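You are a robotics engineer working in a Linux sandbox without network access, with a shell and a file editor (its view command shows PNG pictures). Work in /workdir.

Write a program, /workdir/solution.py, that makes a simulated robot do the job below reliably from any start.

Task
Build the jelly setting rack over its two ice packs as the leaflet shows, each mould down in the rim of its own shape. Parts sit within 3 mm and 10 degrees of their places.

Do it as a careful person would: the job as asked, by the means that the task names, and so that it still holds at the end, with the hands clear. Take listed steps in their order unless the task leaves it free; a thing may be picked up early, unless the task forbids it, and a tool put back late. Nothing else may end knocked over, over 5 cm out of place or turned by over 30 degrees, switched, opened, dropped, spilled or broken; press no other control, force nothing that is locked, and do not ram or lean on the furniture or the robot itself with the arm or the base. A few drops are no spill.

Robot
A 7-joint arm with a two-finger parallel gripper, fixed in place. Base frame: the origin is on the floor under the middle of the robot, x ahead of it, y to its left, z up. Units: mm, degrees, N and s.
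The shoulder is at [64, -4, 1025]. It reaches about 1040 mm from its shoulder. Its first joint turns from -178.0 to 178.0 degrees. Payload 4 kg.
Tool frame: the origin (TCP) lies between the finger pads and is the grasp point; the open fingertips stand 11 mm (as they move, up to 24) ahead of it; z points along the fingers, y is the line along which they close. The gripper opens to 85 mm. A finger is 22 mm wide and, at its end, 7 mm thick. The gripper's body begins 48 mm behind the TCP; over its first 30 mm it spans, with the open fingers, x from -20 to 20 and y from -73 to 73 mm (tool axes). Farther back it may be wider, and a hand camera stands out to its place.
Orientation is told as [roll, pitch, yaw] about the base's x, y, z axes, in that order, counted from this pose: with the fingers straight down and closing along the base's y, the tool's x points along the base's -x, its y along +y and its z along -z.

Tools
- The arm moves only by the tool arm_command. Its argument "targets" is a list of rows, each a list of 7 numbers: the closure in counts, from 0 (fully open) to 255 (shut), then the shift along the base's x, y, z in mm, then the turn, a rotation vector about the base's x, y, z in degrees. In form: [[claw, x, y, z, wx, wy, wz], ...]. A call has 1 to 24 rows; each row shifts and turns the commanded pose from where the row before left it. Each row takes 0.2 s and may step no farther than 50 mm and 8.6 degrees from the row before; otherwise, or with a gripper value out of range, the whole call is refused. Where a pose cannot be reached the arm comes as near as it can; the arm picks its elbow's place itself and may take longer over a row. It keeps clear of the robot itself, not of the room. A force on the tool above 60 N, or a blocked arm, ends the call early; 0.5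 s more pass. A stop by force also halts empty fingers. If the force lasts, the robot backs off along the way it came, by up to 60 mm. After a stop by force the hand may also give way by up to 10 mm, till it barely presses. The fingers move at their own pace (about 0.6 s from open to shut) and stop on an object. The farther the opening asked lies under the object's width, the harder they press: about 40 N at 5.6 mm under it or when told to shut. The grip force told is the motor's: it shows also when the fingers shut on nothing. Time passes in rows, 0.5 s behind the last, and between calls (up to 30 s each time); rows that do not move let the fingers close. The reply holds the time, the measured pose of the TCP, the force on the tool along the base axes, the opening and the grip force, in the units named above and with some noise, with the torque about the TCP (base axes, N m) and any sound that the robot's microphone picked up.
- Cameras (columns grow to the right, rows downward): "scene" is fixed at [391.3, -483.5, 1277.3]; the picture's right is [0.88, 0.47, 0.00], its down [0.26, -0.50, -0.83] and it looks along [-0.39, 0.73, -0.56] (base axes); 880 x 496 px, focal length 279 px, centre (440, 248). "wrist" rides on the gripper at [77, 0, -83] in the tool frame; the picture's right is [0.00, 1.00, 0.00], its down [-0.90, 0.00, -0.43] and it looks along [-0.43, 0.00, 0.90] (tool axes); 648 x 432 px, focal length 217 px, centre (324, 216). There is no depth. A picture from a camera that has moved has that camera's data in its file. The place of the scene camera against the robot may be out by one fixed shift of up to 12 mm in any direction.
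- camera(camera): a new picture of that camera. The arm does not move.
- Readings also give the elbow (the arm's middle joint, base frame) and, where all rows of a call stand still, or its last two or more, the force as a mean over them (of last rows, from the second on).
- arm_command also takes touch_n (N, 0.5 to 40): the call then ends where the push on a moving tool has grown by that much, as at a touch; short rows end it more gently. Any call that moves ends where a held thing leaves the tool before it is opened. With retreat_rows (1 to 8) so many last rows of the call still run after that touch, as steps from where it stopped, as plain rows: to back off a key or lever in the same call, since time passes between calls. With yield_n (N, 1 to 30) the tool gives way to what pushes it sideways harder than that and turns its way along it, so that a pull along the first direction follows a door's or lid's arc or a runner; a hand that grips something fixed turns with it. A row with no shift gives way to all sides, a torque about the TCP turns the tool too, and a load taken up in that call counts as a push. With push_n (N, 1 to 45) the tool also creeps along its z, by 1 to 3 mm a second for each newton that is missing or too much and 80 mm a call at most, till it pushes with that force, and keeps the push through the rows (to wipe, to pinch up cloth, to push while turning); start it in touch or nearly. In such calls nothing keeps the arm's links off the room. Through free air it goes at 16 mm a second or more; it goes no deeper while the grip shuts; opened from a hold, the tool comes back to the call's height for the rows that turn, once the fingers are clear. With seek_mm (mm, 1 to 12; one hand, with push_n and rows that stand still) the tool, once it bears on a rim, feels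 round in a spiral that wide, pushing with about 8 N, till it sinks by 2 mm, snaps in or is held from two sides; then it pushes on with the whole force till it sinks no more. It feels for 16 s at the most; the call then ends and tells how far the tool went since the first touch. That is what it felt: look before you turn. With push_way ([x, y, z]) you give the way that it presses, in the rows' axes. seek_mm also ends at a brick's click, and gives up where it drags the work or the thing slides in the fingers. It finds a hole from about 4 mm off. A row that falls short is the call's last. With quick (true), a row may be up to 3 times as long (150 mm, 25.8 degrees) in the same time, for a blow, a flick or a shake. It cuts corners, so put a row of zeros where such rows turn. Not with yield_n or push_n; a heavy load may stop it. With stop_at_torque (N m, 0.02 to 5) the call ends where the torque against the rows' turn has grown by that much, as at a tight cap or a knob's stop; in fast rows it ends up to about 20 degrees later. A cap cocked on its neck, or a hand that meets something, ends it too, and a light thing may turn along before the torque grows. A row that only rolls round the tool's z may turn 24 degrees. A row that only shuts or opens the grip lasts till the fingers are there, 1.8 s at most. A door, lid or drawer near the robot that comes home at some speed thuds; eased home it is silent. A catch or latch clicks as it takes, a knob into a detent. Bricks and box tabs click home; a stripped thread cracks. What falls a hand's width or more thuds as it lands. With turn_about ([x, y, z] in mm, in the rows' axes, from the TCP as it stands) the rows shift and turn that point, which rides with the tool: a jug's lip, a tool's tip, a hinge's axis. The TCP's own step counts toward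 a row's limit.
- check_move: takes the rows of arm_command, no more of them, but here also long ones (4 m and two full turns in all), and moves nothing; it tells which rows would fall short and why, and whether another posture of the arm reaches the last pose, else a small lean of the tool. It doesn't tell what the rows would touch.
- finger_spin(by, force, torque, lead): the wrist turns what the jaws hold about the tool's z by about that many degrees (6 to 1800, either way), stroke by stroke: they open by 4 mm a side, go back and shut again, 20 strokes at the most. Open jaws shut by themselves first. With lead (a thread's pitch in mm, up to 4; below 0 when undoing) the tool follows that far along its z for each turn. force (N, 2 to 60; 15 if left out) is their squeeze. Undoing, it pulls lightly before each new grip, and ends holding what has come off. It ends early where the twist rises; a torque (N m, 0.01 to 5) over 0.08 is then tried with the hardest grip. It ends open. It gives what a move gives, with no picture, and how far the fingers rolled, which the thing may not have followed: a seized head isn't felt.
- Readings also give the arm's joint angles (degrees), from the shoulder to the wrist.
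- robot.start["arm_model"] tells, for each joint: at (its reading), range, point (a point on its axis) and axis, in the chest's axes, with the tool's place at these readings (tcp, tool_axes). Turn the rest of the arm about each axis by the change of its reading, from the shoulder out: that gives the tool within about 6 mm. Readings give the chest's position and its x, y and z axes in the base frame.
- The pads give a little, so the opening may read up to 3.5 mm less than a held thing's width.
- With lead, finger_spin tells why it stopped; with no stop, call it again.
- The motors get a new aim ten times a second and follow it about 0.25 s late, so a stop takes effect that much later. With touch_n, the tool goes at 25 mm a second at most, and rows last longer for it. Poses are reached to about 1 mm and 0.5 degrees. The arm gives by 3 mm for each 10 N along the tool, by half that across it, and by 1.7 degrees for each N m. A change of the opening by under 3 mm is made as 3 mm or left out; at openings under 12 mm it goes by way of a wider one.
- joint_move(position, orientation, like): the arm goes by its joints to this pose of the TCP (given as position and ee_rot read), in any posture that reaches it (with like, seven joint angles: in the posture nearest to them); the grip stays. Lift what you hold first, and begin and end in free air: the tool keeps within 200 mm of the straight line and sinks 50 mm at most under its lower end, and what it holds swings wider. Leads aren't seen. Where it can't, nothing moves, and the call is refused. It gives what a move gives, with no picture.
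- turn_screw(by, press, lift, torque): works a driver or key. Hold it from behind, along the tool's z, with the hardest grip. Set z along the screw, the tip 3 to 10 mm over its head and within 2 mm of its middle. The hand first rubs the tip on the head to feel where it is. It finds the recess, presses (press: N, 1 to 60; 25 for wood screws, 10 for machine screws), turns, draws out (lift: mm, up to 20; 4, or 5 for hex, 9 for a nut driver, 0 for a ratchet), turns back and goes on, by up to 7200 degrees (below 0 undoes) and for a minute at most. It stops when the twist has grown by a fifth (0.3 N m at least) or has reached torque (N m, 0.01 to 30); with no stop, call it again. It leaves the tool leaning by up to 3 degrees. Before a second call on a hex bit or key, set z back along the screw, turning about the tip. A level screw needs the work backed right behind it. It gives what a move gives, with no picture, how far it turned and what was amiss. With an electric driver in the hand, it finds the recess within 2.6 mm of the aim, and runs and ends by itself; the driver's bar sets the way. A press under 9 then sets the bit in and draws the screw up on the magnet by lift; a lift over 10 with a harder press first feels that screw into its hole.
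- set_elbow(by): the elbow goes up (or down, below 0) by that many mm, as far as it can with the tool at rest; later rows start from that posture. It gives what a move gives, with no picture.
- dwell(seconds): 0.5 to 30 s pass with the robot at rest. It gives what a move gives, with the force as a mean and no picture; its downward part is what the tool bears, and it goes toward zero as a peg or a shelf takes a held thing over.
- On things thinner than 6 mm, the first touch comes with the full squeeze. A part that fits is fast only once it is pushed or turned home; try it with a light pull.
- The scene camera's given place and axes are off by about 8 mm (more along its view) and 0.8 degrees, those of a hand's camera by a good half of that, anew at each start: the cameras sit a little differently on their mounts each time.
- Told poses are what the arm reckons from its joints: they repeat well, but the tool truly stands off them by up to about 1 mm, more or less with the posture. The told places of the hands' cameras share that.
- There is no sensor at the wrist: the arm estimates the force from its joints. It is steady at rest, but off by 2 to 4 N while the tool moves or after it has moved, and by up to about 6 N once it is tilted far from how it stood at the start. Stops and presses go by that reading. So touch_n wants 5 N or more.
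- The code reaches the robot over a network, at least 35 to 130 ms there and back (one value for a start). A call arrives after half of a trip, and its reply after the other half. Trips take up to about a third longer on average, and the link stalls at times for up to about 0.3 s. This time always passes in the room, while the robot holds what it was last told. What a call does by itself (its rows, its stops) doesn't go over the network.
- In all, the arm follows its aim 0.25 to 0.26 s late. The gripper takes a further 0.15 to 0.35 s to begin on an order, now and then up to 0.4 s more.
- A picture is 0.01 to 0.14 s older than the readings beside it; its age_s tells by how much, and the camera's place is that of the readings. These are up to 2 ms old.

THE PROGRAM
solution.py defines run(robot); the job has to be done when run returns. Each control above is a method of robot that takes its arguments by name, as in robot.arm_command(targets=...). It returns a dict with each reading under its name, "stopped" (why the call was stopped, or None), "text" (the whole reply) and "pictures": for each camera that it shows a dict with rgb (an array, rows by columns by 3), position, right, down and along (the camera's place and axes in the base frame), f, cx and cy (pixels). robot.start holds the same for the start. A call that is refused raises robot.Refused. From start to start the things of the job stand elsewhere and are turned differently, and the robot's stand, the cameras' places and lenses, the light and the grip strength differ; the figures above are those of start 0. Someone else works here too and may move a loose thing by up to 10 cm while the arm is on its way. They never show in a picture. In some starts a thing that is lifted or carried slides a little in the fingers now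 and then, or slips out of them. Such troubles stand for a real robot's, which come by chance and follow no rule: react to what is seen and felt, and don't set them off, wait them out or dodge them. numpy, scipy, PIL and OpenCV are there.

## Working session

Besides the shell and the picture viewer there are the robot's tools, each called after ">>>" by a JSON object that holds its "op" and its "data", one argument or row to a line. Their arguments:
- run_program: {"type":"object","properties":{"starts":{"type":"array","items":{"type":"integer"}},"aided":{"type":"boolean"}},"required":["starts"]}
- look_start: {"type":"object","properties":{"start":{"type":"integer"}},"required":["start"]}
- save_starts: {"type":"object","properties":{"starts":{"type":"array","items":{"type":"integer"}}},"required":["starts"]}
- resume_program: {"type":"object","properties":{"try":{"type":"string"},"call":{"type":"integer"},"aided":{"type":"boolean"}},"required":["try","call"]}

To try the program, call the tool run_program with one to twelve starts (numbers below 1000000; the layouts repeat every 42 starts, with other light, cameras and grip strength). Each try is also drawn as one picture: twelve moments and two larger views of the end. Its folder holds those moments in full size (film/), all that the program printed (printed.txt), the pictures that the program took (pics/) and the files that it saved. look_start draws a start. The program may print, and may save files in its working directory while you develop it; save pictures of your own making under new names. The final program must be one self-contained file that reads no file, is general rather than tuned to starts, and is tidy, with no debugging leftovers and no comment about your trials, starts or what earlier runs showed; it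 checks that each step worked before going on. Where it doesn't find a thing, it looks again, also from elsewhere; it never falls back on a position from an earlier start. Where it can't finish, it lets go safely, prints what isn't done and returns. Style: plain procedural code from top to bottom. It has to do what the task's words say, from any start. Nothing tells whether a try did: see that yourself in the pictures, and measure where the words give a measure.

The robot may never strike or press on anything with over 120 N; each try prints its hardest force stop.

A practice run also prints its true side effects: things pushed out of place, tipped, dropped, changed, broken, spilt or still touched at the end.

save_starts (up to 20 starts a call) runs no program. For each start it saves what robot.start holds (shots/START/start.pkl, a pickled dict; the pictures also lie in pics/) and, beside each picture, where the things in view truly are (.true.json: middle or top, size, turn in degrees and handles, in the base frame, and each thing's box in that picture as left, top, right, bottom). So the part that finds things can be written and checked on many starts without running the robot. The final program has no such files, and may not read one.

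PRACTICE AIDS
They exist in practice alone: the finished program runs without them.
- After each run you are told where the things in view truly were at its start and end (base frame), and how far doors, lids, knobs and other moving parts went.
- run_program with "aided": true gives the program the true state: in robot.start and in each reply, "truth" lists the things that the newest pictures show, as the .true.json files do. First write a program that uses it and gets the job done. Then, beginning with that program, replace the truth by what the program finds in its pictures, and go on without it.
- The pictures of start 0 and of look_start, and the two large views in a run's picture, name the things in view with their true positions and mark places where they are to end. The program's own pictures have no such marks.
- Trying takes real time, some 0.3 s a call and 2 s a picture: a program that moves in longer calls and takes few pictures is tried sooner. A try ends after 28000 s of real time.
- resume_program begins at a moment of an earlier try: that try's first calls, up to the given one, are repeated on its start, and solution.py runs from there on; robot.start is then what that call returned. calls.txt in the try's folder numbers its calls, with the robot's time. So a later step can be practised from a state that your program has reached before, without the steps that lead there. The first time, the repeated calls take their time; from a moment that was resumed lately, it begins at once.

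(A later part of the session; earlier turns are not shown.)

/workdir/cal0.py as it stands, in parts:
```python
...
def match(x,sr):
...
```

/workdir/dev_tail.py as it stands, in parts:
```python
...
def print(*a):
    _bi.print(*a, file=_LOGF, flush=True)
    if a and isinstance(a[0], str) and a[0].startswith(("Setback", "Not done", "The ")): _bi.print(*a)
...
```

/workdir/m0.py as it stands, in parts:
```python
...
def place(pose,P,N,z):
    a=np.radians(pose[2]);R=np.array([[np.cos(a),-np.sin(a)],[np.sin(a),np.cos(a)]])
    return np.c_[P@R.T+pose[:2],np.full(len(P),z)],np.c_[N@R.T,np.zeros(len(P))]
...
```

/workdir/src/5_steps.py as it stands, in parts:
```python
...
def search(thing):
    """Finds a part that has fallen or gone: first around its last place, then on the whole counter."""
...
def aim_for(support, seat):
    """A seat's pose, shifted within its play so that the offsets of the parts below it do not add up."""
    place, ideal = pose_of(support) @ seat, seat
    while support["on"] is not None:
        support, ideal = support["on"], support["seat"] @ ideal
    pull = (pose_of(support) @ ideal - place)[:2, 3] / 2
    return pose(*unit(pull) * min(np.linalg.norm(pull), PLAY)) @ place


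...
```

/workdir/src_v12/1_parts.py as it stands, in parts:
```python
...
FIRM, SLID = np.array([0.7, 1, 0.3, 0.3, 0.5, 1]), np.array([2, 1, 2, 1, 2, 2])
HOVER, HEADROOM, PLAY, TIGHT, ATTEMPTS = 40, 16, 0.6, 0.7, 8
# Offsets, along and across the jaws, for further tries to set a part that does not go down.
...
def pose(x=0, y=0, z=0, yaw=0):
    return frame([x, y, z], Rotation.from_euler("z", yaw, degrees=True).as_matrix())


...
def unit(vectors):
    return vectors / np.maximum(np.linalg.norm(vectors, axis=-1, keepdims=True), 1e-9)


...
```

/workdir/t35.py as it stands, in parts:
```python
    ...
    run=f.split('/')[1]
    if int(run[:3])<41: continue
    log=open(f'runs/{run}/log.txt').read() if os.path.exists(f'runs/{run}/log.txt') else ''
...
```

>>> {"op": "run_program", "data": {
  "starts": [77,81,72,119,118,112,161,124],
  "aided": true
}}

```text
start 77: the program ran to its end; ended at 754 s after 467 calls; force stops 0; side effects: none; picture: runs/042_start77/film.png
truly, at the start (base frame, mm): ice pan middle [674.0, 364.0, 759.0], turned -70.0 degrees; flat ice pack middle [480.0, 458.0, 753.0], turned -90.0 degrees; flat ice pack middle [480.0, 382.0, 753.0], turned -90.0 degrees; mould deck middle [513.0, 703.0, 761.0], turned -83.0 degrees; deep heart mould middle [586.0, 137.0, 755.0], turned -94.0 degrees; deep heart mould middle [511.0, 141.0, 755.0], turned -94.0 degrees; deep star mould middle [502.0, -9.0, 755.0], turned -94.0 degrees; deep star mould middle [661.0, 132.0, 755.0], turned -94.0 degrees; deep leaf mould middle [650.0, -18.0, 755.0], turned -94.0 degrees; deep leaf mould middle [575.0, -13.0, 755.0], turned -94.0 degrees; mould deck middle [668.0, 723.0, 761.0], turned -83.0 degrees; deep square mould middle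 [729.0, 53.0, 755.0], turned -94.0 degrees; deep square mould middle [654.0, 57.0, 755.0], turned -94.0 degrees; deep triangle mould middle [509.0, 66.0, 755.0], turned -94.0 degrees; deep triangle mould middle [738.0, 127.0, 755.0], turned -94.0 degrees; deep hexagon mould middle [580.0, 62.0, 755.0], turned -94.0 degrees
truly, at the end (base frame, mm): ice pan middle [674.0, 364.0, 759.0], turned -70.0 degrees; mould deck middle [674.0, 364.0, 786.0], turned -70.0 degrees; deep heart mould middle [660.0, 297.0, 783.0], turned 111.0 degrees; deep star mould middle [642.0, 351.0, 783.0], turned -106.0 degrees; deep leaf mould middle [621.0, 406.0, 783.0], turned -70.0 degrees; mould deck middle [675.0, 364.0, 846.0], turned -70.0 degrees; deep square mould middle [690.0, 431.0, 843.0], turned -70.0 degrees; deep square mould middle [661.0, 297.0, 843.0], turned -70.0 degrees; deep triangle mould middle [713.0, 378.0, 843.0], turned -70.0 degrees; deep triangle mould middle [643.0, 348.0, 843.0], turned -130.0 degrees; deep hexagon mould middle [730.0, 322.0, 843.0], turned -130.0 degrees; deep hexagon mould middle [620.0, 406.0, 843.0], turned -70.0 degrees; rack leg middle [692.0, 475.0, 803.0], turned -40.0 degrees; rack leg middle [589.0, 437.0, 803.0], turned -99.0 degrees; rack leg middle [657.0, 253.0, 803.0], turned -99.0 degrees; rack leg middle [760.0, 291.0, 803.0], turned -100.0 degrees
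The rack is built.

start 81: the program ran to its end; ended at 782 s after 483 calls; force stops 0; side effects: none; picture: runs/042_start81/film.png
truly, at the start (base frame, mm): ice pan middle [731.0, 270.0, 759.0], turned 80.0 degrees; flat ice pack middle [526.0, 357.0, 753.0], turned -90.0 degrees; flat ice pack middle [526.0, 281.0, 753.0], turned -90.0 degrees; mould deck middle [551.0, 601.0, 761.0], turned -92.0 degrees; deep heart mould middle [623.0, 21.0, 755.0], turned -90.0 degrees; deep heart mould middle [548.0, 21.0, 755.0], turned -90.0 degrees; deep star mould middle [549.0, -129.0, 755.0], turned -90.0 degrees; deep star mould middle [699.0, 21.0, 755.0], turned -90.0 degrees; deep leaf mould middle [697.0, -129.0, 755.0], turned -90.0 degrees; deep leaf mould middle [622.0, -129.0, 755.0], turned -90.0 degrees; mould deck middle [706.0, 596.0, 761.0], turned -92.0 degrees; deep square mould middle [772.0, -54.0, 755.0], turned -90.0 degrees; deep square mould middle [697.0, -54.0, 755.0], turned -90.0 degrees; deep triangle mould middle [551.0, -54.0, 755.0], turned -90.0 degrees; deep triangle mould middle [776.0, 21.0, 755.0], turned -90.0 degrees; deep hexagon mould middle [622.0, -54.0, 755.0], turned -90.0 degrees
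truly, at the end (base frame, mm): ice pan middle [731.0, 270.0, 759.0], turned 80.0 degrees; mould deck middle [732.0, 270.0, 786.0], turned -100.0 degrees; deep heart mould middle [685.0, 220.0, 783.0], turned 80.0 degrees; deep star mould middle [697.0, 277.0, 783.0], turned -64.0 degrees; deep leaf mould middle [705.0, 333.0, 783.0], turned 81.0 degrees; deep leaf mould middle [757.0, 206.0, 783.0], turned -99.0 degrees; mould deck middle [732.0, 270.0, 846.0], turned -100.0 degrees; deep square mould middle [780.0, 320.0, 843.0], turned -100.0 degrees; deep square mould middle [685.0, 219.0, 843.0], turned -101.0 degrees; deep triangle mould middle [773.0, 262.0, 843.0], turned -100.0 degrees; deep triangle mould middle [698.0, 280.0, 843.0], turned -40.0 degrees; deep hexagon mould middle [706.0, 333.0, 843.0], turned -100.0 degrees; deep hexagon mould middle [758.0, 206.0, 843.0], turned -100.0 degrees; rack leg middle [769.0, 164.0, 803.0], turned -100.0 degrees; rack leg middle [660.0, 183.0, 803.0], turned -100.0 degrees; rack leg middle [803.0, 357.0, 803.0], turned -99.0 degrees
Setback: the pack has slipped.
The pack has slipped out of the fingers.
The rack is built.

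start 72: the program ran to its end; ended at 766 s after 473 calls; force stops 0; side effects: none; picture: runs/042_start72/film.png
truly, at the start (base frame, mm): ice pan middle [620.0, 261.0, 759.0], turned -102.0 degrees; flat ice pack middle [434.0, 365.0, 753.0], turned -88.0 degrees; flat ice pack middle [437.0, 289.0, 753.0], turned -88.0 degrees; mould deck middle [457.0, 608.0, 761.0], turned -93.0 degrees; deep heart mould middle [517.0, 36.0, 755.0], turned -91.0 degrees; deep heart mould middle [442.0, 37.0, 755.0], turned -91.0 degrees; deep star mould middle [440.0, -113.0, 755.0], turned -91.0 degrees; deep star mould middle [593.0, 34.0, 755.0], turned -91.0 degrees; deep leaf mould middle [588.0, -116.0, 755.0], turned -91.0 degrees; deep leaf mould middle [513.0, -114.0, 755.0], turned -91.0 degrees; mould deck middle [613.0, 601.0, 761.0], turned -93.0 degrees; deep square mould middle [664.0, -42.0, 755.0], turned -91.0 degrees; deep square mould middle [589.0, -41.0, 755.0], turned -91.0 degrees; deep triangle mould middle [444.0, -38.0, 755.0], turned -91.0 degrees; deep triangle mould middle [670.0, 33.0, 755.0], turned -91.0 degrees; deep hexagon mould middle [514.0, -39.0, 755.0], turned -91.0 degrees
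truly, at the end (base frame, mm): ice pan middle [620.0, 261.0, 759.0], turned -102.0 degrees; mould deck middle [621.0, 260.0, 786.0], turned -102.0 degrees; mould deck middle [620.0, 261.0, 846.0], turned -102.0 degrees; deep square mould middle [572.0, 212.0, 843.0], turned -101.0 degrees; deep square mould middle [669.0, 310.0, 843.0], turned -102.0 degrees; deep triangle mould middle [588.0, 272.0, 843.0], turned -42.0 degrees; deep triangle mould middle [662.0, 252.0, 843.0], turned -101.0 degrees; deep hexagon mould middle [646.0, 197.0, 843.0], turned -102.0 degrees; deep hexagon mould middle [595.0, 325.0, 843.0], turned -102.0 degrees; rack leg middle [547.0, 176.0, 803.0], turned -100.0 degrees; rack leg middle [654.0, 154.0, 803.0], turned -100.0 degrees; rack leg middle [587.0, 367.0, 803.0], turned -100.0 degrees; ice tray middle [438.0, 277.0, 748.0], turned -88.0 degrees; shapes tray middle [552.0, -40.0, 748.0], turned -91.0 degrees; leaflet middle [867.0, 269.0, 873.0], turned -84.0 degrees
The rack is built.

start 119: the program ran to its end; ended at 751 s after 474 calls; force stops 0; side effects: none; picture: runs/042_start119/film.png
truly, at the start (base frame, mm): ice pan middle [674.0, 364.0, 759.0], turned -70.0 degrees; flat ice pack middle [480.0, 458.0, 753.0], turned -90.0 degrees; flat ice pack middle [480.0, 382.0, 753.0], turned -90.0 degrees; mould deck middle [513.0, 703.0, 761.0], turned -83.0 degrees; deep heart mould middle [586.0, 137.0, 755.0], turned -94.0 degrees; deep heart mould middle [511.0, 141.0, 755.0], turned -94.0 degrees; deep star mould middle [502.0, -9.0, 755.0], turned -94.0 degrees; deep star mould middle [661.0, 132.0, 755.0], turned -94.0 degrees; deep leaf mould middle [650.0, -18.0, 755.0], turned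 -94.0 degrees; deep leaf mould middle [575.0, -13.0, 755.0], turned -94.0 degrees; mould deck middle [668.0, 723.0, 761.0], turned -83.0 degrees; deep square mould middle [729.0, 53.0, 755.0], turned -94.0 degrees; deep square mould middle [654.0, 57.0, 755.0], turned -94.0 degrees; deep triangle mould middle [509.0, 66.0, 755.0], turned -94.0 degrees; deep triangle mould middle [738.0, 127.0, 755.0], turned -94.0 degrees; deep hexagon mould middle [580.0, 62.0, 755.0], turned -94.0 degrees
truly, at the end (base frame, mm): ice pan middle [674.0, 364.0, 759.0], turned -70.0 degrees; mould deck middle [675.0, 363.0, 786.0], turned -70.0 degrees; deep heart mould middle [659.0, 296.0, 783.0], turned 110.0 degrees; deep star mould middle [642.0, 350.0, 783.0], turned -106.0 degrees; deep leaf mould middle [621.0, 406.0, 783.0], turned -71.0 degrees; mould deck middle [674.0, 365.0, 846.0], turned -70.0 degrees; deep square mould middle [689.0, 432.0, 843.0], turned -70.0 degrees; deep square mould middle [659.0, 297.0, 843.0], turned -71.0 degrees; deep triangle mould middle [714.0, 378.0, 843.0], turned -71.0 degrees; deep triangle mould middle [643.0, 348.0, 843.0], turned -131.0 degrees; deep hexagon mould middle [728.0, 322.0, 843.0], turned -130.0 degrees; deep hexagon mould middle [620.0, 406.0, 843.0], turned -70.0 degrees; rack leg middle [693.0, 475.0, 803.0], turned -40.0 degrees; rack leg middle [590.0, 438.0, 803.0], turned -100.0 degrees; rack leg middle [655.0, 253.0, 803.0], turned -100.0 degrees; rack leg middle [759.0, 290.0, 803.0], turned -100.0 degrees
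The rack is built.

start 118: the program ran to its end; ended at 774 s after 490 calls; force stops 0; side effects: none; picture: runs/042_start118/film.png
truly, at the start (base frame, mm): ice pan middle [731.0, 264.0, 759.0], turned -85.0 degrees; flat ice pack middle [533.0, 361.0, 753.0], turned -88.0 degrees; flat ice pack middle [537.0, 285.0, 753.0], turned -88.0 degrees; mould deck middle [581.0, 579.0, 761.0], turned -93.0 degrees; deep heart mould middle [626.0, 1.0, 755.0], turned -89.0 degrees; deep heart mould middle [551.0, 1.0, 755.0], turned -89.0 degrees; deep star mould middle [553.0, -150.0, 755.0], turned -89.0 degrees; deep star mould middle [701.0, 2.0, 755.0], turned -89.0 degrees; deep leaf mould middle [701.0, -147.0, 755.0], turned -89.0 degrees; deep leaf mould middle [626.0, -148.0, 755.0], turned -89.0 degrees; mould deck middle [737.0, 572.0, 761.0], turned -93.0 degrees; deep square mould middle [775.0, -72.0, 755.0], turned -89.0 degrees; deep square mould middle [700.0, -73.0, 755.0], turned -89.0 degrees; deep triangle mould middle [555.0, -74.0, 755.0], turned -89.0 degrees; deep triangle mould middle [779.0, 4.0, 755.0], turned -89.0 degrees; deep hexagon mould middle [625.0, -74.0, 755.0], turned -89.0 degrees
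truly, at the end (base frame, mm): ice pan middle [731.0, 264.0, 759.0], turned -85.0 degrees; mould deck middle [731.0, 264.0, 786.0], turned -85.0 degrees; deep heart mould middle [699.0, 203.0, 783.0], turned 95.0 degrees; deep star mould middle [696.0, 260.0, 783.0], turned -121.0 degrees; deep leaf mould middle [689.0, 319.0, 783.0], turned -85.0 degrees; mould deck middle [731.0, 264.0, 846.0], turned -85.0 degrees; deep square mould middle [700.0, 203.0, 843.0], turned -85.0 degrees; deep square mould middle [763.0, 325.0, 843.0], turned -85.0 degrees; deep triangle mould middle [697.0, 265.0, 843.0], turned -25.0 degrees; deep triangle mould middle [773.0, 268.0, 843.0], turned -86.0 degrees; deep hexagon mould middle [690.0, 319.0, 843.0], turned -85.0 degrees; deep hexagon mould middle [774.0, 209.0, 843.0], turned -85.0 degrees; rack leg middle [777.0, 366.0, 803.0], turned -49.0 degrees; rack leg middle [686.0, 161.0, 803.0], turned -82.0 degrees; rack leg middle [667.0, 356.0, 803.0], turned -82.0 degrees; rack leg middle [795.0, 171.0, 803.0], turned -82.0 degrees
The rack is built.

start 112: the program ran to its end; ended at 744 s after 457 calls; force stops 0; side effects: none; picture: runs/042_start112/film.png
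truly, at the start (base frame, mm): ice pan middle [687.0, 208.0, 759.0], turned -86.0 degrees; flat ice pack middle [522.0, 322.0, 753.0], turned -94.0 degrees; flat ice pack middle [516.0, 246.0, 753.0], turned -94.0 degrees; mould deck middle [547.0, 544.0, 761.0], turned -91.0 degrees; deep heart mould middle [622.0, -18.0, 755.0], turned -90.0 degrees; deep heart mould middle [547.0, -19.0, 755.0], turned -90.0 degrees; deep star mould middle [548.0, -169.0, 755.0], turned -90.0 degrees; deep star mould middle [698.0, -18.0, 755.0], turned -90.0 degrees; deep leaf mould middle [697.0, -168.0, 755.0], turned -90.0 degrees; deep leaf mould middle [622.0, -168.0, 755.0], turned -90.0 degrees; mould deck middle [703.0, 540.0, 761.0], turned -91.0 degrees; deep square mould middle [771.0, -92.0, 755.0], turned -90.0 degrees; deep square mould middle [696.0, -93.0, 755.0], turned -90.0 degrees; deep triangle mould middle [551.0, -93.0, 755.0], turned -90.0 degrees; deep triangle mould middle [775.0, -17.0, 755.0], turned -90.0 degrees; deep hexagon mould middle [621.0, -93.0, 755.0], turned -90.0 degrees
truly, at the end (base frame, mm): ice pan middle [687.0, 208.0, 759.0], turned -86.0 degrees; mould deck middle [688.0, 208.0, 786.0], turned -86.0 degrees; deep heart mould middle [655.0, 147.0, 783.0], turned 94.0 degrees; deep star mould middle [653.0, 206.0, 783.0], turned -50.0 degrees; deep leaf mould middle [647.0, 263.0, 783.0], turned -86.0 degrees; mould deck middle [688.0, 208.0, 846.0], turned -86.0 degrees; deep square mould middle [721.0, 268.0, 843.0], turned -86.0 degrees; deep square mould middle [655.0, 147.0, 843.0], turned -86.0 degrees; deep triangle mould middle [653.0, 210.0, 843.0], turned -26.0 degrees; deep triangle mould middle [730.0, 212.0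, 843.0], turned -84.0 degrees; deep hexagon mould middle [646.0, 264.0, 843.0], turned -86.0 degrees; deep hexagon mould middle [729.0, 153.0, 843.0], turned -85.0 degrees; rack leg middle [750.0, 114.0, 803.0], turned -90.0 degrees; rack leg middle [626.0, 302.0, 803.0], turned -90.0 degrees; rack leg middle [736.0, 309.0, 803.0], turned -89.0 degrees; rack leg middle [640.0, 107.0, 803.0], turned -90.0 degrees
The rack is built.

start 161: the program ran to its end; ended at 762 s after 467 calls; force stops 0; side effects: none; picture: runs/042_start161/film.png
truly, at the start (base frame, mm): ice pan middle [674.0, 364.0, 759.0], turned -70.0 degrees; flat ice pack middle [480.0, 458.0, 753.0], turned -90.0 degrees; flat ice pack middle [480.0, 382.0, 753.0], turned -90.0 degrees; mould deck middle [513.0, 703.0, 761.0], turned -83.0 degrees; deep heart mould middle [586.0, 137.0, 755.0], turned -94.0 degrees; deep heart mould middle [511.0, 141.0, 755.0], turned -94.0 degrees; deep star mould middle [502.0, -9.0, 755.0], turned -94.0 degrees; deep star mould middle [661.0, 132.0, 755.0], turned -94.0 degrees; deep leaf mould middle [650.0, -18.0, 755.0], turned -94.0 degrees; deep leaf mould middle [575.0, -13.0, 755.0], turned -94.0 degrees; mould deck middle [668.0, 723.0, 761.0], turned -83.0 degrees; deep square mould middle [729.0, 53.0, 755.0], turned -94.0 degrees; deep square mould middle [654.0, 57.0, 755.0], turned -94.0 degrees; deep triangle mould middle [509.0, 66.0, 755.0], turned -94.0 degrees; deep triangle mould middle [738.0, 127.0, 755.0], turned -94.0 degrees; deep hexagon mould middle [580.0, 62.0, 755.0], turned -94.0 degrees
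truly, at the end (base frame, mm): ice pan middle [674.0, 364.0, 759.0], turned -70.0 degrees; mould deck middle [675.0, 364.0, 786.0], turned -70.0 degrees; deep heart mould middle [661.0, 297.0, 783.0], turned 110.0 degrees; deep star mould middle [642.0, 351.0, 783.0], turned -106.0 degrees; deep leaf mould middle [621.0, 406.0, 783.0], turned -70.0 degrees; mould deck middle [676.0, 364.0, 846.0], turned -70.0 degrees; deep square mould middle [691.0, 430.0, 843.0], turned -70.0 degrees; deep square mould middle [661.0, 297.0, 843.0], turned -70.0 degrees; deep triangle mould middle [645.0, 348.0, 843.0], turned -131.0 degrees; deep triangle mould middle [716.0, 378.0, 843.0], turned -68.0 degrees; deep hexagon mould middle [731.0, 322.0, 843.0], turned -130.0 degrees; deep hexagon mould middle [621.0, 406.0, 843.0], turned -70.0 degrees; rack leg middle [658.0, 253.0, 803.0], turned -100.0 degrees; rack leg middle [694.0, 475.0, 803.0], turned -40.0 degrees; rack leg middle [590.0, 437.0, 803.0], turned -101.0 degrees; rack leg middle [761.0, 291.0, 803.0], turned -100.0 degrees
The rack is built.

start 124: the program ran to its end; ended at 732 s after 467 calls; force stops 0; side effects: none; picture: runs/042_start124/film.png
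truly, at the start (base frame, mm): ice pan middle [700.0, 233.0, 759.0], turned -85.0 degrees; flat ice pack middle [530.0, 308.0, 753.0], turned -90.0 degrees; flat ice pack middle [530.0, 232.0, 753.0], turned -90.0 degrees; mould deck middle [546.0, 521.0, 761.0], turned -88.0 degrees; deep heart mould middle [637.0, -5.0, 755.0], turned -93.0 degrees; deep heart mould middle [562.0, -1.0, 755.0], turned -93.0 degrees; deep star mould middle [555.0, -151.0, 755.0], turned -93.0 degrees; deep star mould middle [712.0, -8.0, 755.0], turned -93.0 degrees; deep leaf mould middle [703.0, -158.0, 755.0], turned -93.0 degrees; deep leaf mould middle [629.0, -154.0, 755.0], turned -93.0 degrees; mould deck middle [702.0, 527.0, 761.0], turned -88.0 degrees; deep square mould middle [782.0, -86.0, 755.0], turned -93.0 degrees; deep square mould middle [707.0, -83.0, 755.0], turned -93.0 degrees; deep triangle mould middle [561.0, -76.0, 755.0], turned -93.0 degrees; deep triangle mould middle [790.0, -12.0, 755.0], turned -93.0 degrees; deep hexagon mould middle [632.0, -80.0, 755.0], turned -93.0 degrees
truly, at the end (base frame, mm): ice pan middle [700.0, 233.0, 759.0], turned -85.0 degrees; mould deck middle [700.0, 233.0, 786.0], turned -85.0 degrees; deep heart mould middle [668.0, 172.0, 783.0], turned 95.0 degrees; deep star mould middle [664.0, 231.0, 783.0], turned -49.0 degrees; deep leaf mould middle [658.0, 287.0, 783.0], turned -85.0 degrees; mould deck middle [699.0, 233.0, 846.0], turned -85.0 degrees; deep square mould middle [732.0, 294.0, 843.0], turned -85.0 degrees; deep square mould middle [668.0, 172.0, 843.0], turned -85.0 degrees; deep triangle mould middle [665.0, 234.0, 843.0], turned -25.0 degrees; deep triangle mould middle [741.0, 237.0, 843.0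], turned -84.0 degrees; deep hexagon mould middle [657.0, 287.0, 843.0], turned -84.0 degrees; deep hexagon mould middle [742.0, 178.0, 843.0], turned -85.0 degrees; rack leg middle [763.0, 141.0, 803.0], turned -85.0 degrees; rack leg middle [654.0, 131.0, 803.0], turned -85.0 degrees; rack leg middle [746.0, 335.0, 803.0], turned -85.0 degrees; rack leg middle [636.0, 326.0, 803.0], turned -84.0 degrees
The rack is built.
```

```bash
cd /workdir; sed -i 's/<41: continue/<42: continue/' t35.py; python3 t35.py; ls runs | grep ^042; ./lg.sh $(ls runs | grep ^042) | grep -v AIM
```

```text
[[ 1.   0.   0.6  0.1  1.   0.   0.6  0.4  0.9  0.3  1.9  0.6]
 [ 0.   0.   0.2  0.5  0.   0.   0.7  0.4  0.7  0.2  1.1  0.3]
 [ 1.  -1.  -0.  -0.8  0.   1.  -0.3  0.5  0.2  0.1  1.   0.5]
 [ 0.   0.   0.4  0.4 -1.   0.  -0.2  0.5 -0.3  0.   1.2  0.4]
 [ 1.   0.   1.2 -0.8  2.   0.   1.4 -0.8  2.4 -0.4  3.1  0.4]
 [ 1.  -1.   0.4 -0.6  0.   0.   0.2 -0.3  1.1 -0.   1.9  0.4]
 [ 0.   0.   0.1 -0.4  1.   0.   0.3 -0.6  1.  -0.2  1.9  0.5]
 [ 1.   0.   0.9 -0.3  1.   0.   1.  -0.6  1.2 -0.4  2.6  0.5]]
aim 1 8 runs 42.0 42.0
  white x true mean 0.62 sd 0.48 | mine mean 0.45 sd 0.38 | slope 0.60 corr 0.48
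  white y true mean -0.25 sd 0.43 | mine mean -0.24 sd 0.48 | slope 0.50 corr 0.56
  teal x true mean 0.50 sd 0.87 | mine mean 0.46 sd 0.55 | slope 1.29 corr 0.83
  teal y true mean 0.12 sd 0.33 | mine mean -0.05 sd 0.53 | slope 0.25 corr 0.41
  upper mean [ 0.92 -0.05] sd [0.73 0.24] scatter 0.45 worst [3.1 2.6 1.9 1.9 1.9 1.2 1.1 1. ]
042_start112
042_start118
042_start119
042_start124
042_start161
042_start72
042_start77
042_start81
== 042_start112
  PULL 0 (546.4 543.4 743.0 y88.7 t0.0)
  PULL 0 (702.3 540.1 743.0 y88.7 t0.0)
  nearby teal deck (702.3 540.1 743.0 y88.7 t0.0) -> (669.1 551.8 743.0 y88.8 t0.0) q 0.81
  The rack is built.
  real seconds 799.3848695755005 cpu 113.322223229 sim None
== 042_start118
  lowered left 4.0 [ 0.2 -0.6 4. ] [-0.1 0
  PULL 0 (581.1 579.1 743.0 y87.3 t0.0)
  CHECK post [-1.7 2.1 2.8] turn 0.0 tilt 1.8 q 0.76 64
  PULL 75 (736.8 572.1 743.0 y87.4 t0.0)
  PULL 0 (662.1 577.2 743.0 y84.6 t0.0)
  The rack is built.
  real seconds 866.3773272037506 cpu 111.568874568 sim None
== 042_start119
  held pack firm [-0.0 -0.4 0.6 | 0.2 -0.3 -0.0] q 0.90 slid [-0.0 -0.4 0.6 | 0.2 -0.3 -0.0] q 0.90 9 || flat ice pack [1.8 0.9 1. ] yaw -0 tilt 0 mine 0.1 9
  held pack firm [-0.7 -0.4 0.7 | 0.1 -0.5 0.2] q 0.92 slid [-0.7 -0.4 0.7 | 0.1 -0.5 0.2] q 0.92 13 || flat ice pack [1.3 1.4 1.2] yaw -0 tilt 0 mine 0.0 13
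  PULL 0 (510.6 702.5 743.6 y97.4 t0.0)
  held white deck firm [0.3 -0.5 0.1 | 0.2 0.1 -0.2] q 0.67 slid [0.2 -0.4 0.0 | 0.4 0.1 -0.1] q 0.68 17 || mould deck [-1.2 0.7 1.3] yaw -0 tilt 0 mine 0.2 17
  CHECK white deck [ 0.3 -0.3 0.5] turn -0.0 tilt 0.3 q 0.54 19
  held leaf firm [-0.3 0.1 0.5 | 0.0 0.4 -0.2] q 0.91 slid [-0.6 0.1 0.8 | 0.0 0.2 -0.2] q 0.91 30 || deep leaf mould [ 1.5 -0.7 0.9] yaw -30 tilt 0 mine 0.2 30
  held heart firm [-1.2 -0.4 0.6 | 0.0 0.5 -0.1] q 0.91 slid [-1.2 -0.4 0.6 | 0.0 0.5 -0.1] q 0.91 38 || deep heart mould [0.5 1.2 0.8] yaw 0 tilt 0 mine 0.1 38
  nearby post (498.4 310.9 753.6 y-0.1 t0.0) -> (501.6 311.7 753.6 y-0.0 t0.0) q 0.53
  CHECK post [ 0.3 0.1 -0.7] turn 0.0 tilt 3.8 q 0.65 59
  CHECK post [0.3 1.3 2.4] turn 0.0 tilt 2.4 q 0.79 61
  CHECK post [-0.9 2.8 3.1] turn 0.0 tilt 2.9 q 0.77 61
  PULL 150 (664.8 722.7 743.6 y97.5 t0.0)
  nearby teal deck (516.5 702.9 743.6 y97.4 t0.0) -> (529.5 707.4 743.6 y84.7 t0.0) q 0.64
  PULL 0 (529.5 707.4 743.6 y84.7 t0.0)
  held square firm [-0.2 -0.6 0.4 | 0.2 -0.3 -0.4] q 0.91 slid [-0.2 -0.6 0.4 | 0.2 -0.3 -0.4] q 0.91 95 || deep square mould [1.4 1.4 0.5] yaw 0 tilt 0 mine 0.1 95
  The rack is built.
  real seconds 844.2301762104034 cpu 119.093100506 sim None
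== 042_start124
  PULL 0 (546.3 521.4 742.7 y92.5 t0.0)
  CHECK post [0.6 1.2 1.9] turn 0.0 tilt 3.0 q 0.76 64
  PULL 0 (702.2 528.2 742.7 y92.5 t0.0)
  The rack is built.
  real seconds 809.8439452648163 cpu 112.037946575 sim None
== 042_start161
  lowered left 1.4 [-0.3 0.4 1.4] [0.1 0.1
  PULL 0 (514.1 703.0 742.6 y97.3 t0.0)
  CHECK post [-1.7 3.4 7.3] turn 0.0 tilt 4.1 q 0.76 61
  PULL 150 (668.6 723.2 742.6 y97.3 t0.0)
  nearby teal deck (519.5 703.8 742.6 y97.3 t0.0) -> (521.1 709.7 742.6 y87.9 t0.0) q 0.54
  PULL 0 (521.1 709.7 742.6 y87.9 t0.0)
  The rack is built.
  real seconds 833.5635418891907 cpu 121.358193787 sim None
== 042_start72
  PULL 0 (457.5 607.8 743.1 y87.2 t0.0)
  CHECK post [ 9.8 -3.4 1.2] turn 0.0 tilt 16.8 q 0.72 62
  PULL 0 (613.4 600.5 743.1 y87.3 t0.0)
  gripped left 1.4 width 8.0
  The rack is built.
  real seconds 872.1601667404175 cpu 118.485355197 sim None
== 042_start77
  held pack firm [-1.4 0.2 0.3 | 0.1 -1.0 0.1] q 0.91 slid [-1.4 0.2 0.3 | 0.1 -1.0 0.1] q 0.91 13 || flat ice pack [ 0.9 -0.6 0.2] yaw 0 tilt 0 mine 0.1 13
  PULL 0 (512.9 701.8 743.0 y97.3 t0.0)
  gripped left 1.3 width 18.0
  CHECK post [1. 2. 4.] turn 0.0 tilt 2.9 q 0.86 61
  PULL 150 (667.3 721.8 743.0 y97.4 t0.0)
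  nearby teal deck (517.9 704.3 743.0 y97.4 t0.0) -> (531.7 705.3 743.0 y97.5 t0.0) q 0.67
  PULL 0 (531.7 705.3 743.0 y97.5 t0.0)
  The rack is built.
  real seconds 828.5893414020538 cpu 122.132569512 sim None
== 042_start81
  REPLY 117.2 stopped in row 5: the held thing left the tool; the commanded pose is now the measured one [-1.0,  [-1.0, 1.5, -2.5] 39.1 []
  Setback: the pack has slipped.
  The pack has slipped out of the fingers.
  fallen pack (524.9 355.8 743.9 y90.7 t0.1) 0.96
  fallen pack (524.9 355.8 743.9 y90.7 t0.1) 0.96
  fallen pack (525.2 355.5 744.1 y90.4 t2.2) 0.96
  fallen pack (647.2 323.1 831.3 y173.0 t16.5) 0.69
  fallen pack (635.6 323.1 842.1 y174.1 t21.1) 0.75
  SEARCH pack (524.8 355.6 743.8 y90.7 t0.1) q 0.96
  PULL 0 (550.3 600.7 743.5 y87.8 t0.0)
  held white deck firm [0.1 -0.2 0.2 | -0.0 -0.1 -0.0] q 0.58 slid [0.0 -0.3 0.4 | -0.1 -0.0 -0.0] q 0.59 23 || mould deck [0.6 0.4 0.9] yaw -0 tilt 0 mine 0.1 23
  NO COLOUR
  PULL 0 (706.2 594.8 743.5 y87.8 t0.0)
  held square firm [-0.6 0.2 0.2 | 0.0 0.5 -0.2] q 0.81 slid [-0.6 0.2 0.2 | 0.0 0.5 -0.2] q 0.81 96 || deep square mould [ 1.7 -0.7 -0.3] yaw -0 tilt 4 mine 0.1 96
  The rack is built.
  real seconds 895.0413036346436 cpu 126.064872288 sim None
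```

```bash
cd /workdir && cat > t41.py <<'E'
import glob,re,numpy as np,collections
np.set_printoptions(precision=2,suppress=True,linewidth=200)
D=collections.defaultdict(list)
for f in sorted(glob.glob('runs/*/log.txt')):
    if int(f.split('/')[1][:3])<27: continue
    step=None
    for l in open(f):
        n=[float(x) for x in re.findall(r'-?\d+\.\d*|-?\d+',l)]
        if l.startswith('STEP'): step=(re.match(r'STEP (.*?) \(',l).group(1),n); aim=np.zeros(2); low=None; tr=None
        elif 'AIM' in l: aim=np.array(n[:2])
        elif l.strip().startswith('travel') and step and low is None: tr=n
        elif 'lowered' in l: low=n
        elif 'CHECK' in l and step and low is not None:
            k=re.search(r'CHECK (.*?) \[',l).group(1)
            a=np.radians(step[1][3]); R=np.array([[np.cos(a),-np.sin(a)],[np.sin(a),np.cos(a)]])
            miss=R@np.array(n[:2])-aim
            h=np.radians(tr[3]); T=np.array([[np.cos(h),np.sin(h)],[-np.sin(h),np.cos(h)]])
            b=np.arctan2(step[1][1],step[1][0]-60); B=np.array([[np.cos(b),np.sin(b)],[-np.sin(b),np.cos(b)]])
            g='lower' if k in('leaf','star','heart') else 'upper' if k in('square','hexagon','triangle') else k
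            D[g].append([*miss,*(B@miss),*(T@miss),*(B@np.array(low[1:3])),low[3],tr[4],n[2]]); step=None
for k,v in D.items():
    v=np.array(v); v=v[np.abs(v[:,:2]).max(1)<3]
    print('%-10s'%k,len(v),'base',v[:,:2].mean(0),v[:,:2].std(0),'radial',v[:,2:4].mean(0),'tool',v[:,4:6].mean(0),v[:,4:6].std(0),'toolerr radial',v[:,6:8].mean(0),v[:,6:8].std(0),'dz %.2f lean %.1f'%(v[:,8].mean(),v[:,9].mean()))
    X=np.c_[np.ones(len(v)),v[:,6],v[:,8],v[:,9]/30]; c=np.linalg.lstsq(X,v[:,2],rcond=None)[0]; print('      radial miss ~ 1, toolerr, dz, lean/30:',c,'resid %.2f'%(v[:,2]-X@c).std())
E
python3 t41.py; grep -n -B22 -A3 "CHECK white" runs/042_start161/log.txt | cut -c1-200;  grep -n -B22 -A3 "CHECK teal" runs/042_start161/log.txt | cut -c1-200; grep -E "AIM|CHECK|lowered" runs/042_start161/log.txt | tail -30
```

```text
pack       112 base [0.27 0.21] [0.41 0.35] radial [0.34 0.08] tool [0.27 0.21] [0.41 0.36] toolerr radial [0.18 0.09] [0.31 0.36] dz 0.08 lean 3.9
      radial miss ~ 1, toolerr, dz, lean/30: [0.13 0.83 0.27 0.25] resid 0.32
white deck 56 base [ 0.27 -0.05] [0.65 0.62] radial [ 0.25 -0.15] tool [ 0.06 -0.23] [0.67 0.62] toolerr radial [ 0.3 -0. ] [0.35 0.49] dz 0.18 lean 18.2
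      radial miss ~ 1, toolerr, dz, lean/30: [-0.29  1.25  0.18  0.21] resid 0.45
lower      332 base [0.16 0.09] [0.52 0.41] radial [0.18 0.  ] tool [0.17 0.11] [0.43 0.5 ] toolerr radial [ 0.16 -0.01] [0.41 0.39] dz -0.33 lean 8.4
      radial miss ~ 1, toolerr, dz, lean/30: [0.09 0.61 0.14 0.15] resid 0.43
post       221 base [0.32 0.1 ] [0.42 0.41] radial [ 0.34 -0.03] tool [ 0.35 -0.07] [0.44 0.37] toolerr radial [ 0.16 -0.05] [0.37 0.37] dz -0.34 lean 7.2
      radial miss ~ 1, toolerr, dz, lean/30: [ 0.28  0.47 -0.18 -0.35] resid 0.38
teal deck  54 base [ 0.08 -0.15] [0.45 0.45] radial [ 0.01 -0.18] tool [-0.13 -0.02] [0.43 0.48] toolerr radial [ 0.21 -0.02] [0.36 0.39] dz 0.11 lean 37.1
      radial miss ~ 1, toolerr, dz, lean/30: [-0.19  0.89  0.13 -0.  ] resid 0.33
upper      318 base [0.2  0.09] [0.49 0.44] radial [ 0.22 -0.  ] tool [0.19 0.04] [0.51 0.43] toolerr radial [0.17 0.01] [0.35 0.37] dz -0.29 lean 8.9
      radial miss ~ 1, toolerr, dz, lean/30: [ 0.21  0.78 -0.01 -0.42] resid 0.40
60-    AIM [0. 0.]
61-    lowered left 0.2 [-0.2 -0.1  0.2] [ 0.   0.2 -0.1]
62-    travel [715.3 249.  821.3] [20.  6.  0.] reach 678 miss 0.1 [15.3, 62.9, -16.4, 45.5, 15.9, 67.5, -7.4]
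63-    refit pan (675.4 364.1 739.6 y110.0 t0.0) -> (675.4 364.0 739.9 y110.0 t0.1) q 0.82 [14, 15]
64-  CHECK pack [ 0.2 -0.  -0.4] turn 0.1 tilt 0.0 q 0.92 14
65-STEP white deck (675.4 364.0 767.6 y110.0 t0.0)
66-    PULL 0 (514.1 703.0 742.6 y97.3 t0.0)
67-  plan white deck cost 2.1 width 8.0 slack 14.0
68-    travel [515.3 693.2 821.7] [97. 35.  0.] reach 706 miss 0.5 [37.4, 77.4, -47.2, 31.9, 21.0, 53.8, 47.1]
69-    refit white deck (514.1 703.0 742.6 y97.3 t0.0) -> (513.6 703.3 743.0 y97.4 t0.1) q 0.67 [16]
70-    gripped left -0.3 width 8.1
71-    travel [521.4 392.4 878.1] [110.  35.  -0.] reach 577 miss 0.4 [-3.6, 61.7, -59.1, 76.2, 18.8, 52.7, 68.6]
72-    TRUE mould deck [ 0.6 -0.6 -1.2] yaw -0 tilt 0 mine 0.1 17
73-    held white deck firm [0.5 -0.1 -0.3 | -0.1 -0.0 -0.1] q 0.63 slid [0.6 -0.1 -0.4 | -0.2 -0.1 -0.1] q 0.63 17
74-    refit pan (675.4 364.0 739.6 y110.0 t0.0) -> (675.3 364.2 739.4 y110.2 t0.0) q 0.83 [17]
75-    travel [679.4 353.9 836.1] [110.  35.  -0.] reach 708 miss 1.2 [5.2, 78.2, -55.9, 29.9, 19.5, 80.1, 85.1]
76-    TRUE mould deck [-0.3  0.4  0.4] yaw -0 tilt 0 mine 0.3 18
77-    held white deck firm [0.1 0.5 -0.0 | -0.0 -0.2 -0.1] q 0.67 slid [0.2 0.4 -0.2 | -0.1 -0.3 -0.1] q 0.67 18
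78-    AIM [0. 0.]
79-    lowered left 0.9 [0.7 0.1 0.9] [-0.2 -0.2  0.1]
80-    travel [603.9 326.3 855.2] [110.  35.   0.] reach 632 miss 0.5 [-6.4, 68.4, -56.7, 60.6, 17.2, 64.8, 80.3]
81-    refit pan (675.4 364.0 739.6 y110.0 t0.0) -> (675.5 362.4 739.5 y110.1 t0.1) q 0.90 [19, 20]
82:  CHECK white deck [-0.7 -0.3  0.7] turn 0.2 tilt 0.1 q 0.65 19
83-STEP star (710.8 376.3 770.6 y20.2 t0.0)
84-  plan star cost 0.8 width 44.5 slack 14.0
85-    travel [661.5 129.3 816.3] [87. 10.  0.] reach 611 miss 1.5 [-10.7, 58.8, -39.6, 67.3, 27.0, 60.7, 61.6]
267-  CHECK post [0.9 0.7 1.2] turn 0.0 tilt 0.6 q 0.78 61
268-STEP teal deck (676.6 363.2 827.6 y110.2 t0.0)
269-    PULL 150 (668.6 723.2 742.6 y97.3 t0.0)
270-    travel [678.1 717.4 837.5] [118.  23. -44.] reach 716 miss 0.5 [43.1, 79.7, -32.7, 26.5, 44.3, 29.9, 44.3]
271-    refit teal deck (668.6 723.2 742.6 y97.3 t0.0) -> (668.1 723.3 743.1 y97.3 t0.1) q 0.67 [65]
272-    refit teal deck (519.5 703.8 742.6 y97.3 t0.0) -> (521.1 709.7 743.3 y87.9 t0.1) q 0.54 [66]
273-    nearby teal deck (519.5 703.8 742.6 y97.3 t0.0) -> (521.1 709.7 742.6 y87.9 t0.0) q 0.54
274-    PULL 0 (521.1 709.7 742.6 y87.9 t0.0)
275-  plan teal deck cost 2.4 width 8.0 slack 14.0
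276-    travel [520.7 699.8 821.7] [88. 35.  0.] reach 694 miss 1.5 [37.7, 75.1, -45.2, 38.0, 26.0, 46.2, 32.6]
277-    refit teal deck (521.1 709.7 742.6 y87.9 t0.0) -> (521.0 708.9 743.1 y88.0 t0.1) q 0.88 [67]
278-    gripped left 0.5 width 8.1
279-    travel [521.5 393.9 904.5] [110.  30.  -0.] reach 589 miss 0.8 [-0.6, 58.3, -59.1, 73.1, 21.7, 58.2, 63.7]
280-    TRUE mould deck [ 0.8 -1.  -0.8] yaw -0 tilt 0 mine 0.2 68
281-    held teal deck firm [0.2 -0.2 -0.3 | -0.1 -0.1 -0.0] q 0.89 slid [0.2 -0.2 -0.3 | -0.1 -0.1 -0.0] q 0.89 68
282-    refit white deck (676.6 363.2 767.6 y110.2 t0.0) -> (675.5 363.7 767.7 y109.9 t0.0) q 0.78 [68]
283-    travel [679.5 356.  897.1] [110.  30.  -0.] reach 718 miss 0.7 [9.6, 73.7, -55.1, 23.1, 22.6, 88.0, 81.6]
284-    TRUE mould deck [-0.1 -0.   0.1] yaw -0 tilt 0 mine 0.2 69
285-    held teal deck firm [0.3 0.0 -0.3 | 0.0 -0.1 -0.1] q 0.84 slid [0.4 0.1 -0.6 | 0.1 -0.2 -0.1] q 0.85 69
286-    AIM [-0.5   0.33]
287-    lowered left 1.1 [0.  0.3 1.1] [-0.3  0.1 -0.3]
288-    travel [603.6 328.7 914.4] [110.  30.  -0.] reach 641 miss 0.2 [-4.3, 63.1, -59.9, 58.0, 22.0, 70.9, 73.4]
289:  CHECK teal deck [0.3 0.1 0.6] turn -0.3 tilt 0.3 q 0.68 70
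290-STEP triangle (711.3 376.1 830.6 y19.8 t0.0)
291-  plan triangle cost 3.4 width 39.0 slack 14.0
292-    travel [730.9 129.7 817.1] [27. 10.  0.] reach 639 miss 0.8 [-0.7, 58.6, -24.5, 59.6, 21.7, 55.9, 4.7]
  CHECK post [-1.7  3.4  7.3] turn 0.0 tilt 4.1 q 0.76 61
  CHECK post [-0.  -0.6  0.1] turn 0.0 tilt 0.2 q 0.83 63
  CHECK post [0.9 0.7 1.2] turn 0.0 tilt 0.6 q 0.78 61
    AIM [-0.5   0.33]
    lowered left 1.1 [0.  0.3 1.1] [-0.3  0.1 -0.3]
  CHECK teal deck [0.3 0.1 0.6] turn -0.3 tilt 0.3 q 0.68 70
    AIM [-0.57  0.19]
    lowered left 0.3 [0.4 0.6 0.3] [ 0.2 -0.1  0.3]
  CHECK triangle [0.2 0.8 0.5] turn 0.5 tilt 0.1 q 0.95 74
    AIM [-0.56  0.22]
    lowered left -0.1 [ 0.2 -0.7 -0.1] [ 0.1 -0.2  0.2]
  CHECK triangle [-0.   0.5 -0.2] turn -0.8 tilt 0.1 q 0.95 78
    AIM [-0.53  0.29]
    lowered left 0.6 [0.7 0.1 0.6] [-0.  -0.3 -0.4]
  CHECK hexagon [ 0.1  0.  -0. ] turn -0.2 tilt 0.0 q 0.95 82
    AIM [-0.59  0.12]
    lowered left 0.3 [0.3 0.2 0.3] [ 0.1 -0.3 -0. ]
  CHECK hexagon [ 0.3 -0.6 -0.2] turn 0.3 tilt 0.0 q 0.94 86
    AIM [-0.53  0.28]
    lowered left 0.5 [ 0.2 -0.4  0.5] [0.5 0.2 0. ]
  CHECK square [-0.5 -0.5 -0. ] turn -0.0 tilt 0.0 q 0.95 90
    AIM [-0.53  0.28]
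    lowered left 0.4 [0.2 0.1 0.4] [ 0.   0.  -0.1]
  CHECK square [ 0.7  0.2 -0.7] turn -0.1 tilt 0.0 q 0.95 94
  CHECK square [-0.3 -0.2 -0.1] turn -0.2 tilt 0.1 q 0.95 96
  CHECK square [ 0.5 -0.2  0.1] turn -0.2 tilt 0.0 q 0.95 96
  CHECK triangle [ 0.3 -0.2  0.1] turn 2.1 tilt 0.0 q 0.95 96
  CHECK triangle [-0.1  0.1  0. ] turn -0.4 tilt 0.0 q 0.95 96
  CHECK hexagon [ 0.1 -0.7 -0.2] turn 0.2 tilt 0.1 q 0.95 96
  CHECK hexagon [ 0.3 -0.  -0. ] turn -0.1 tilt 0.1 q 0.95 96
```

```bash
cd /workdir && sed -i 's/<42: continue/<27: continue/' t35.py; python3 t35.py | tail -8; sed -i 's/<27: continue/<41: continue/' t35.py; python3 t35.py | tail -24; cat t31.py | head -60
```

```text
 [ 0.   0.   0.1 -0.4  1.   0.   0.3 -0.6  1.  -0.2  1.9  0.5]
 [ 1.   0.   0.9 -0.3  1.   0.   1.  -0.6  1.2 -0.4  2.6  0.5]]
aim 1 37 runs 28.0 42.0
  white x true mean 0.27 sd 0.64 | mine mean 0.23 sd 0.65 | slope -0.08 corr -0.08
  white y true mean -0.11 sd 0.56 | mine mean -0.02 sd 0.52 | slope 0.41 corr 0.39
  teal x true mean 0.14 sd 0.91 | mine mean 0.24 sd 0.66 | slope 0.47 corr 0.34
  teal y true mean -0.05 sd 0.73 | mine mean -0.07 sd 0.58 | slope 0.58 corr 0.46
  upper mean [ 0.45 -0.06] sd [0.95 0.81] scatter 0.52 worst [4.2 3.5 3.4 3.3 3.1 2.8 2.7 2.6]
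[[ 0.   0.  -0.6 -0.1  0.   0.  -0.6 -0.2  0.4  0.5  1.1  0.4]
 [ 1.  -1.   0.3 -0.4  1.  -1.   0.3 -0.4  0.9 -0.5  1.6  0.5]
 [ 1.   0.   0.4  0.5  1.   0.   0.4 -0.1  0.7  0.2  1.9  0.6]
 [-1.   0.  -0.7  0.3  0.   0.   0.5 -0.2 -0.3 -0.3  1.2  0.4]
 [ 0.   0.   0.5  0.5  1.   0.   0.5  0.7  0.8  0.4  1.8  0.5]
 [ 1.  -1.  -1.5  0.6  1.  -2.  -0.2 -0.3  1.4 -2.2  3.4  0.6]
 [ 0.   1.   0.9  0.5  1.   1.   0.4  0.7  1.3  0.4  1.9  0.4]
 [ 0.   0.  -0.8 -0.1  0.   0.   0.3 -0.3  0.2 -0.6  1.5  0.5]
 [ 1.   0.   0.6  0.1  1.   0.   0.6  0.4  0.9  0.3  1.9  0.6]
 [ 0.   0.   0.2  0.5  0.   0.   0.7  0.4  0.7  0.2  1.1  0.3]
 [ 1.  -1.  -0.  -0.8  0.   1.  -0.3  0.5  0.2  0.1  1.   0.5]
 [ 0.   0.   0.4  0.4 -1.   0.  -0.2  0.5 -0.3  0.   1.2  0.4]
 [ 1.   0.   1.2 -0.8  2.   0.   1.4 -0.8  2.4 -0.4  3.1  0.4]
 [ 1.  -1.   0.4 -0.6  0.   0.   0.2 -0.3  1.1 -0.   1.9  0.4]
 [ 0.   0.   0.1 -0.4  1.   0.   0.3 -0.6  1.  -0.2  1.9  0.5]
 [ 1.   0.   0.9 -0.3  1.   0.   1.  -0.6  1.2 -0.4  2.6  0.5]]
aim 1 16 runs 41.0 42.0
  white x true mean 0.44 sd 0.61 | mine mean 0.14 sd 0.68 | slope 0.26 corr 0.29
  white y true mean -0.19 sd 0.53 | mine mean -0.02 sd 0.48 | slope 0.46 corr 0.42
  teal x true mean 0.56 sd 0.70 | mine mean 0.33 sd 0.49 | slope 0.88 corr 0.62
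  teal y true mean -0.06 sd 0.66 | mine mean -0.02 sd 0.48 | slope 0.59 corr 0.43
  upper mean [ 0.8  -0.16] sd [0.65 0.62] scatter 0.47 worst [3.4 3.1 2.6 1.9 1.9 1.9 1.9 1.9]
from off import *
D='''26 P626,255,96 W627,255,-84 he596,194,96 st592,253,-47 le584,309,-84 le671,201,-84 T627,255,-84 sq596,194,-83 sq659,317,-84 tr592,256,-24 tr669,260,-84 hx671,202,-84 hx584,310,-84 po562,347,0 po692,163,0 po583,152,0
27 P567,177,-88 W567,177,-87 he533,118,92 st531,176,-51 le528,234,-87 T566,177,-87 sq601,237,-87 sq532,117,-87 tr532,179,-28 tr609,179,-88 hx606,121,-87 hx527,234,-87 po516,77,0 po507,272,0 po626,82,0 po617,277,0
28 P687,208,-86 W688,208,-86 he655,147,94 st653,206,-50 le647,264,-86 T689,209,-86 sq657,148,-86 sq722,269,-86 tr653,210,-26 tr731,211,-86 hx648,265,-86 hx730,153,-86 po750,115,0 po627,302,0 po737,310,0 po640,107,0
29 P608,306,-75 W608,305,-75 he587,240,106 st574,296,-111 le558,352,-75 T607,305,-75 sq587,240,-75 sq629,371,-75 tr575,293,-135 tr648,316,-74 hx558,352,-75 hx658,259,-75 po580,196,0 po636,414,0 po530,386,0 po686,225,0
30 P621,322,-101 W622,322,-100 T622,322,-101 sq669,372,-101 sq575,272,-101 tr588,332,-41 tr663,314,-101 hx597,385,-101 hx647,258,-101 po658,215,0 po550,235,0 po694,408,0 po586,429,0
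31 P549,321,-89 W549,322,-89 he512,262,91 st513,321,-53 le511,380,-89 T550,322,-89 sq586,380,-89 sq514,263,-89 tr514,325,-29 tr592,323,-89 hx588,264,-89 hx512,379,-89 po605,224,0 po603,421,0 po493,419,0 po495,223,0
32 P618,245,-88 W619,245,-88 he584,186,92 st584,245,-52 le580,302,-88 le658,188,-88 T619,244,-88 sq584,185,-88 sq654,303,-88 tr583,246,-29 tr660,246,-88 hx659,187,-88 hx580,301,-87 po568,144,0 po677,149,0 po561,340,0
33 P568,337,-95 W567,337,-95 he525,282,85 st532,341,-59 le600,276,-94 le536,398,-95 T567,337,-95 sq527,282,-95 sq610,391,-95 tr534,344,-35 tr609,333,-93 hx536,399,-95 hx599,276,-95 po504,244,0 po614,234,0 po521,439,0
34 P731,263,-85 W732,264,-85 he700,203,95 st697,260,-121 le691,318,-84 le775,209,-84 T732,264,-85 sq763,324,-85 sq702,203,-85 tr698,264,-25 tr774,268,-84 hx690,318,-84 hx775,210,-84 po778,367,0 po668,356,0 po687,161,0
35 P675,364,-70 W675,363,-70 he660,295,110 st643,350,-106 le621,405,-69 T674,362,-70 sq661,295,-70 sq689,428,-160 tr644,346,-130 tr714,376,-70 hx729,320,-130 hx620,403,-10 po693,474,0 po657,252,0 po589,436,0 po760,290,0
36 P566,232,-108 W566,232,-108 he513,189,72 st533,244,-71 le548,299,-108 T566,233,-107 sq619,277,-107 sq514,189,-107 tr535,247,-47 tr605,220,-107 hx548,300,-107 hx584,166,-107 po589,123,0 po543,343,0 po483,155,0 po648,309,0
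37 P611,311,-71 W611,311,-71 he595,244,109 st578,298,-107 le558,354,-71 T610,311,-71 sq595,245,-72 sq628,379,-71 tr579,296,-131 tr650,325,-71 hx664,268,-71 hx557,354,-71 po631,421,0 po591,201,0 po527,386,0 po695,236,0
38 P636,368,-97 W637,368,-97 he593,315,83 st601,373,-61 le607,430,-97 T636,367,-97 sq594,314,-97 sq680,421,-96 tr678,363,-96 tr602,376,-37 hx607,430,-97 hx666,306,-97 po594,471,0 po570,277,0 po703,458,0 po679,263,0
39 P731,270,80 W731,271,-100 he684,221,80 st697,278,-64 le705,335,82 T730,271,-100 sq778,322,-100 sq684,221,-100 tr771,264,-100 tr697,281,-40 hx757,207,-100 hx705,335,-100 po694,377,0 po659,184,0 po803,358,0 po767,165,0
40 P700,233,-85 W700,233,-85 he668,172,95 st664,230,-49 le658,288,-85 T700,233,-85 sq668,172,-85 sq732,294,-85 tr665,233,-25 tr742,236,-85 hx742,177,-145 hx658,288,-85 po764,140,0 po654,130,0 po746,335,0 po637,325,0
41 P670,265,-68 W670,265,-68 T669,265,-68 sq657,197,-68 sq682,333,-67 tr640,248,-127 tr708,281,-67 hx613,305,-67 hx725,225,-67 po582,334,0 po757,195,0 po656,153,0 po684,376,0'''
import re
N={'he':'heart','st':'star','le':'leaf','sq':'square','tr':'triangle','hx':'hexagon'}
for line in D.split('\n'):
    n,*items=line.split(); items=[(re.match('[A-Za-z]+',i)[0],[float(x) for x in re.findall(r'-?\d+',i)]) for i in items]
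    px,py,pa=items[0][1]; pan=pose(px,py,0,pa); worst=(0,''); wa=0
    for k,(x,y,a) in items[1:]:
        if k in 'WT': d=np.hypot(x-px,y-py); da=wrap(a-pa,180)
        elif k=='po': d=min(np.linalg.norm(apply(pan,[*s,0])[:2]-[x,y]) for s in SOCKETS); da=0
        else:
            sh=N[k]; deck='white deck' if k in('he','st','le') else 'teal deck'
            o=lip(sh,1,720)[0]; mid=(o.min(0)+o.max(0))/2
            yaw=a+90+(-60 if sh=='leaf' else 0)
            c=np.array([x,y])-pose(yaw=yaw)[:2,:2]@mid
            seats=[pan@pose(sx,sy,0,t) for nm,sx,sy,t in rims_of(deck) if nm==sh]
            s=min(seats,key=lambda s:np.linalg.norm(s[:2,3]-c)); d=np.linalg.norm(s[:2,3]-c); da=wrap(yaw-yaw_of(s),360/FOLD[sh])
        worst=max(worst,(round(d,1),k)); wa=max(wa,abs(da))
    print(n,len(items)-1,'parts; worst offset from the pan-based place',worst[0],worst[1],'worst turn',round(wa))
```

```bash
cd /workdir && python3 - <<'E'
p='src/5_steps.py'; s=open(p).read()
old='''    """A seat's pose, shifted within its play so that the offsets of the parts below it do not add up."""
'''
new='''    """A seat's pose, shifted within its play so that the offsets of the parts below it, and the
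    arm's outward drift on the way down, do not add up."""
'''
assert old in s; s=s.replace(old,new)
old='''    return pose(*unit(pull) * min(np.linalg.norm(pull), PLAY)) @ place
'''
new='''    return pose(*unit(pull) * min(np.linalg.norm(pull), PLAY) - unit(place[:2, 3]) * DRIFT) @ place
'''
assert old in s; s=s.replace(old,new); open(p,'w').write(s)
p='src/1_parts.py'; s=open(p).read()
old='HOVER, HEADROOM, PLAY, TIGHT, ATTEMPTS = 40, 16, 0.6, 0.7, 8'
new='HOVER, HEADROOM, PLAY, DRIFT, TIGHT, ATTEMPTS = 40, 16, 0.6, 0.3, 0.7, 8'
assert old in s; s=s.replace(old,new); open(p,'w').write(s)
E
./build.sh dev
```

```text
1516 solution.py
```

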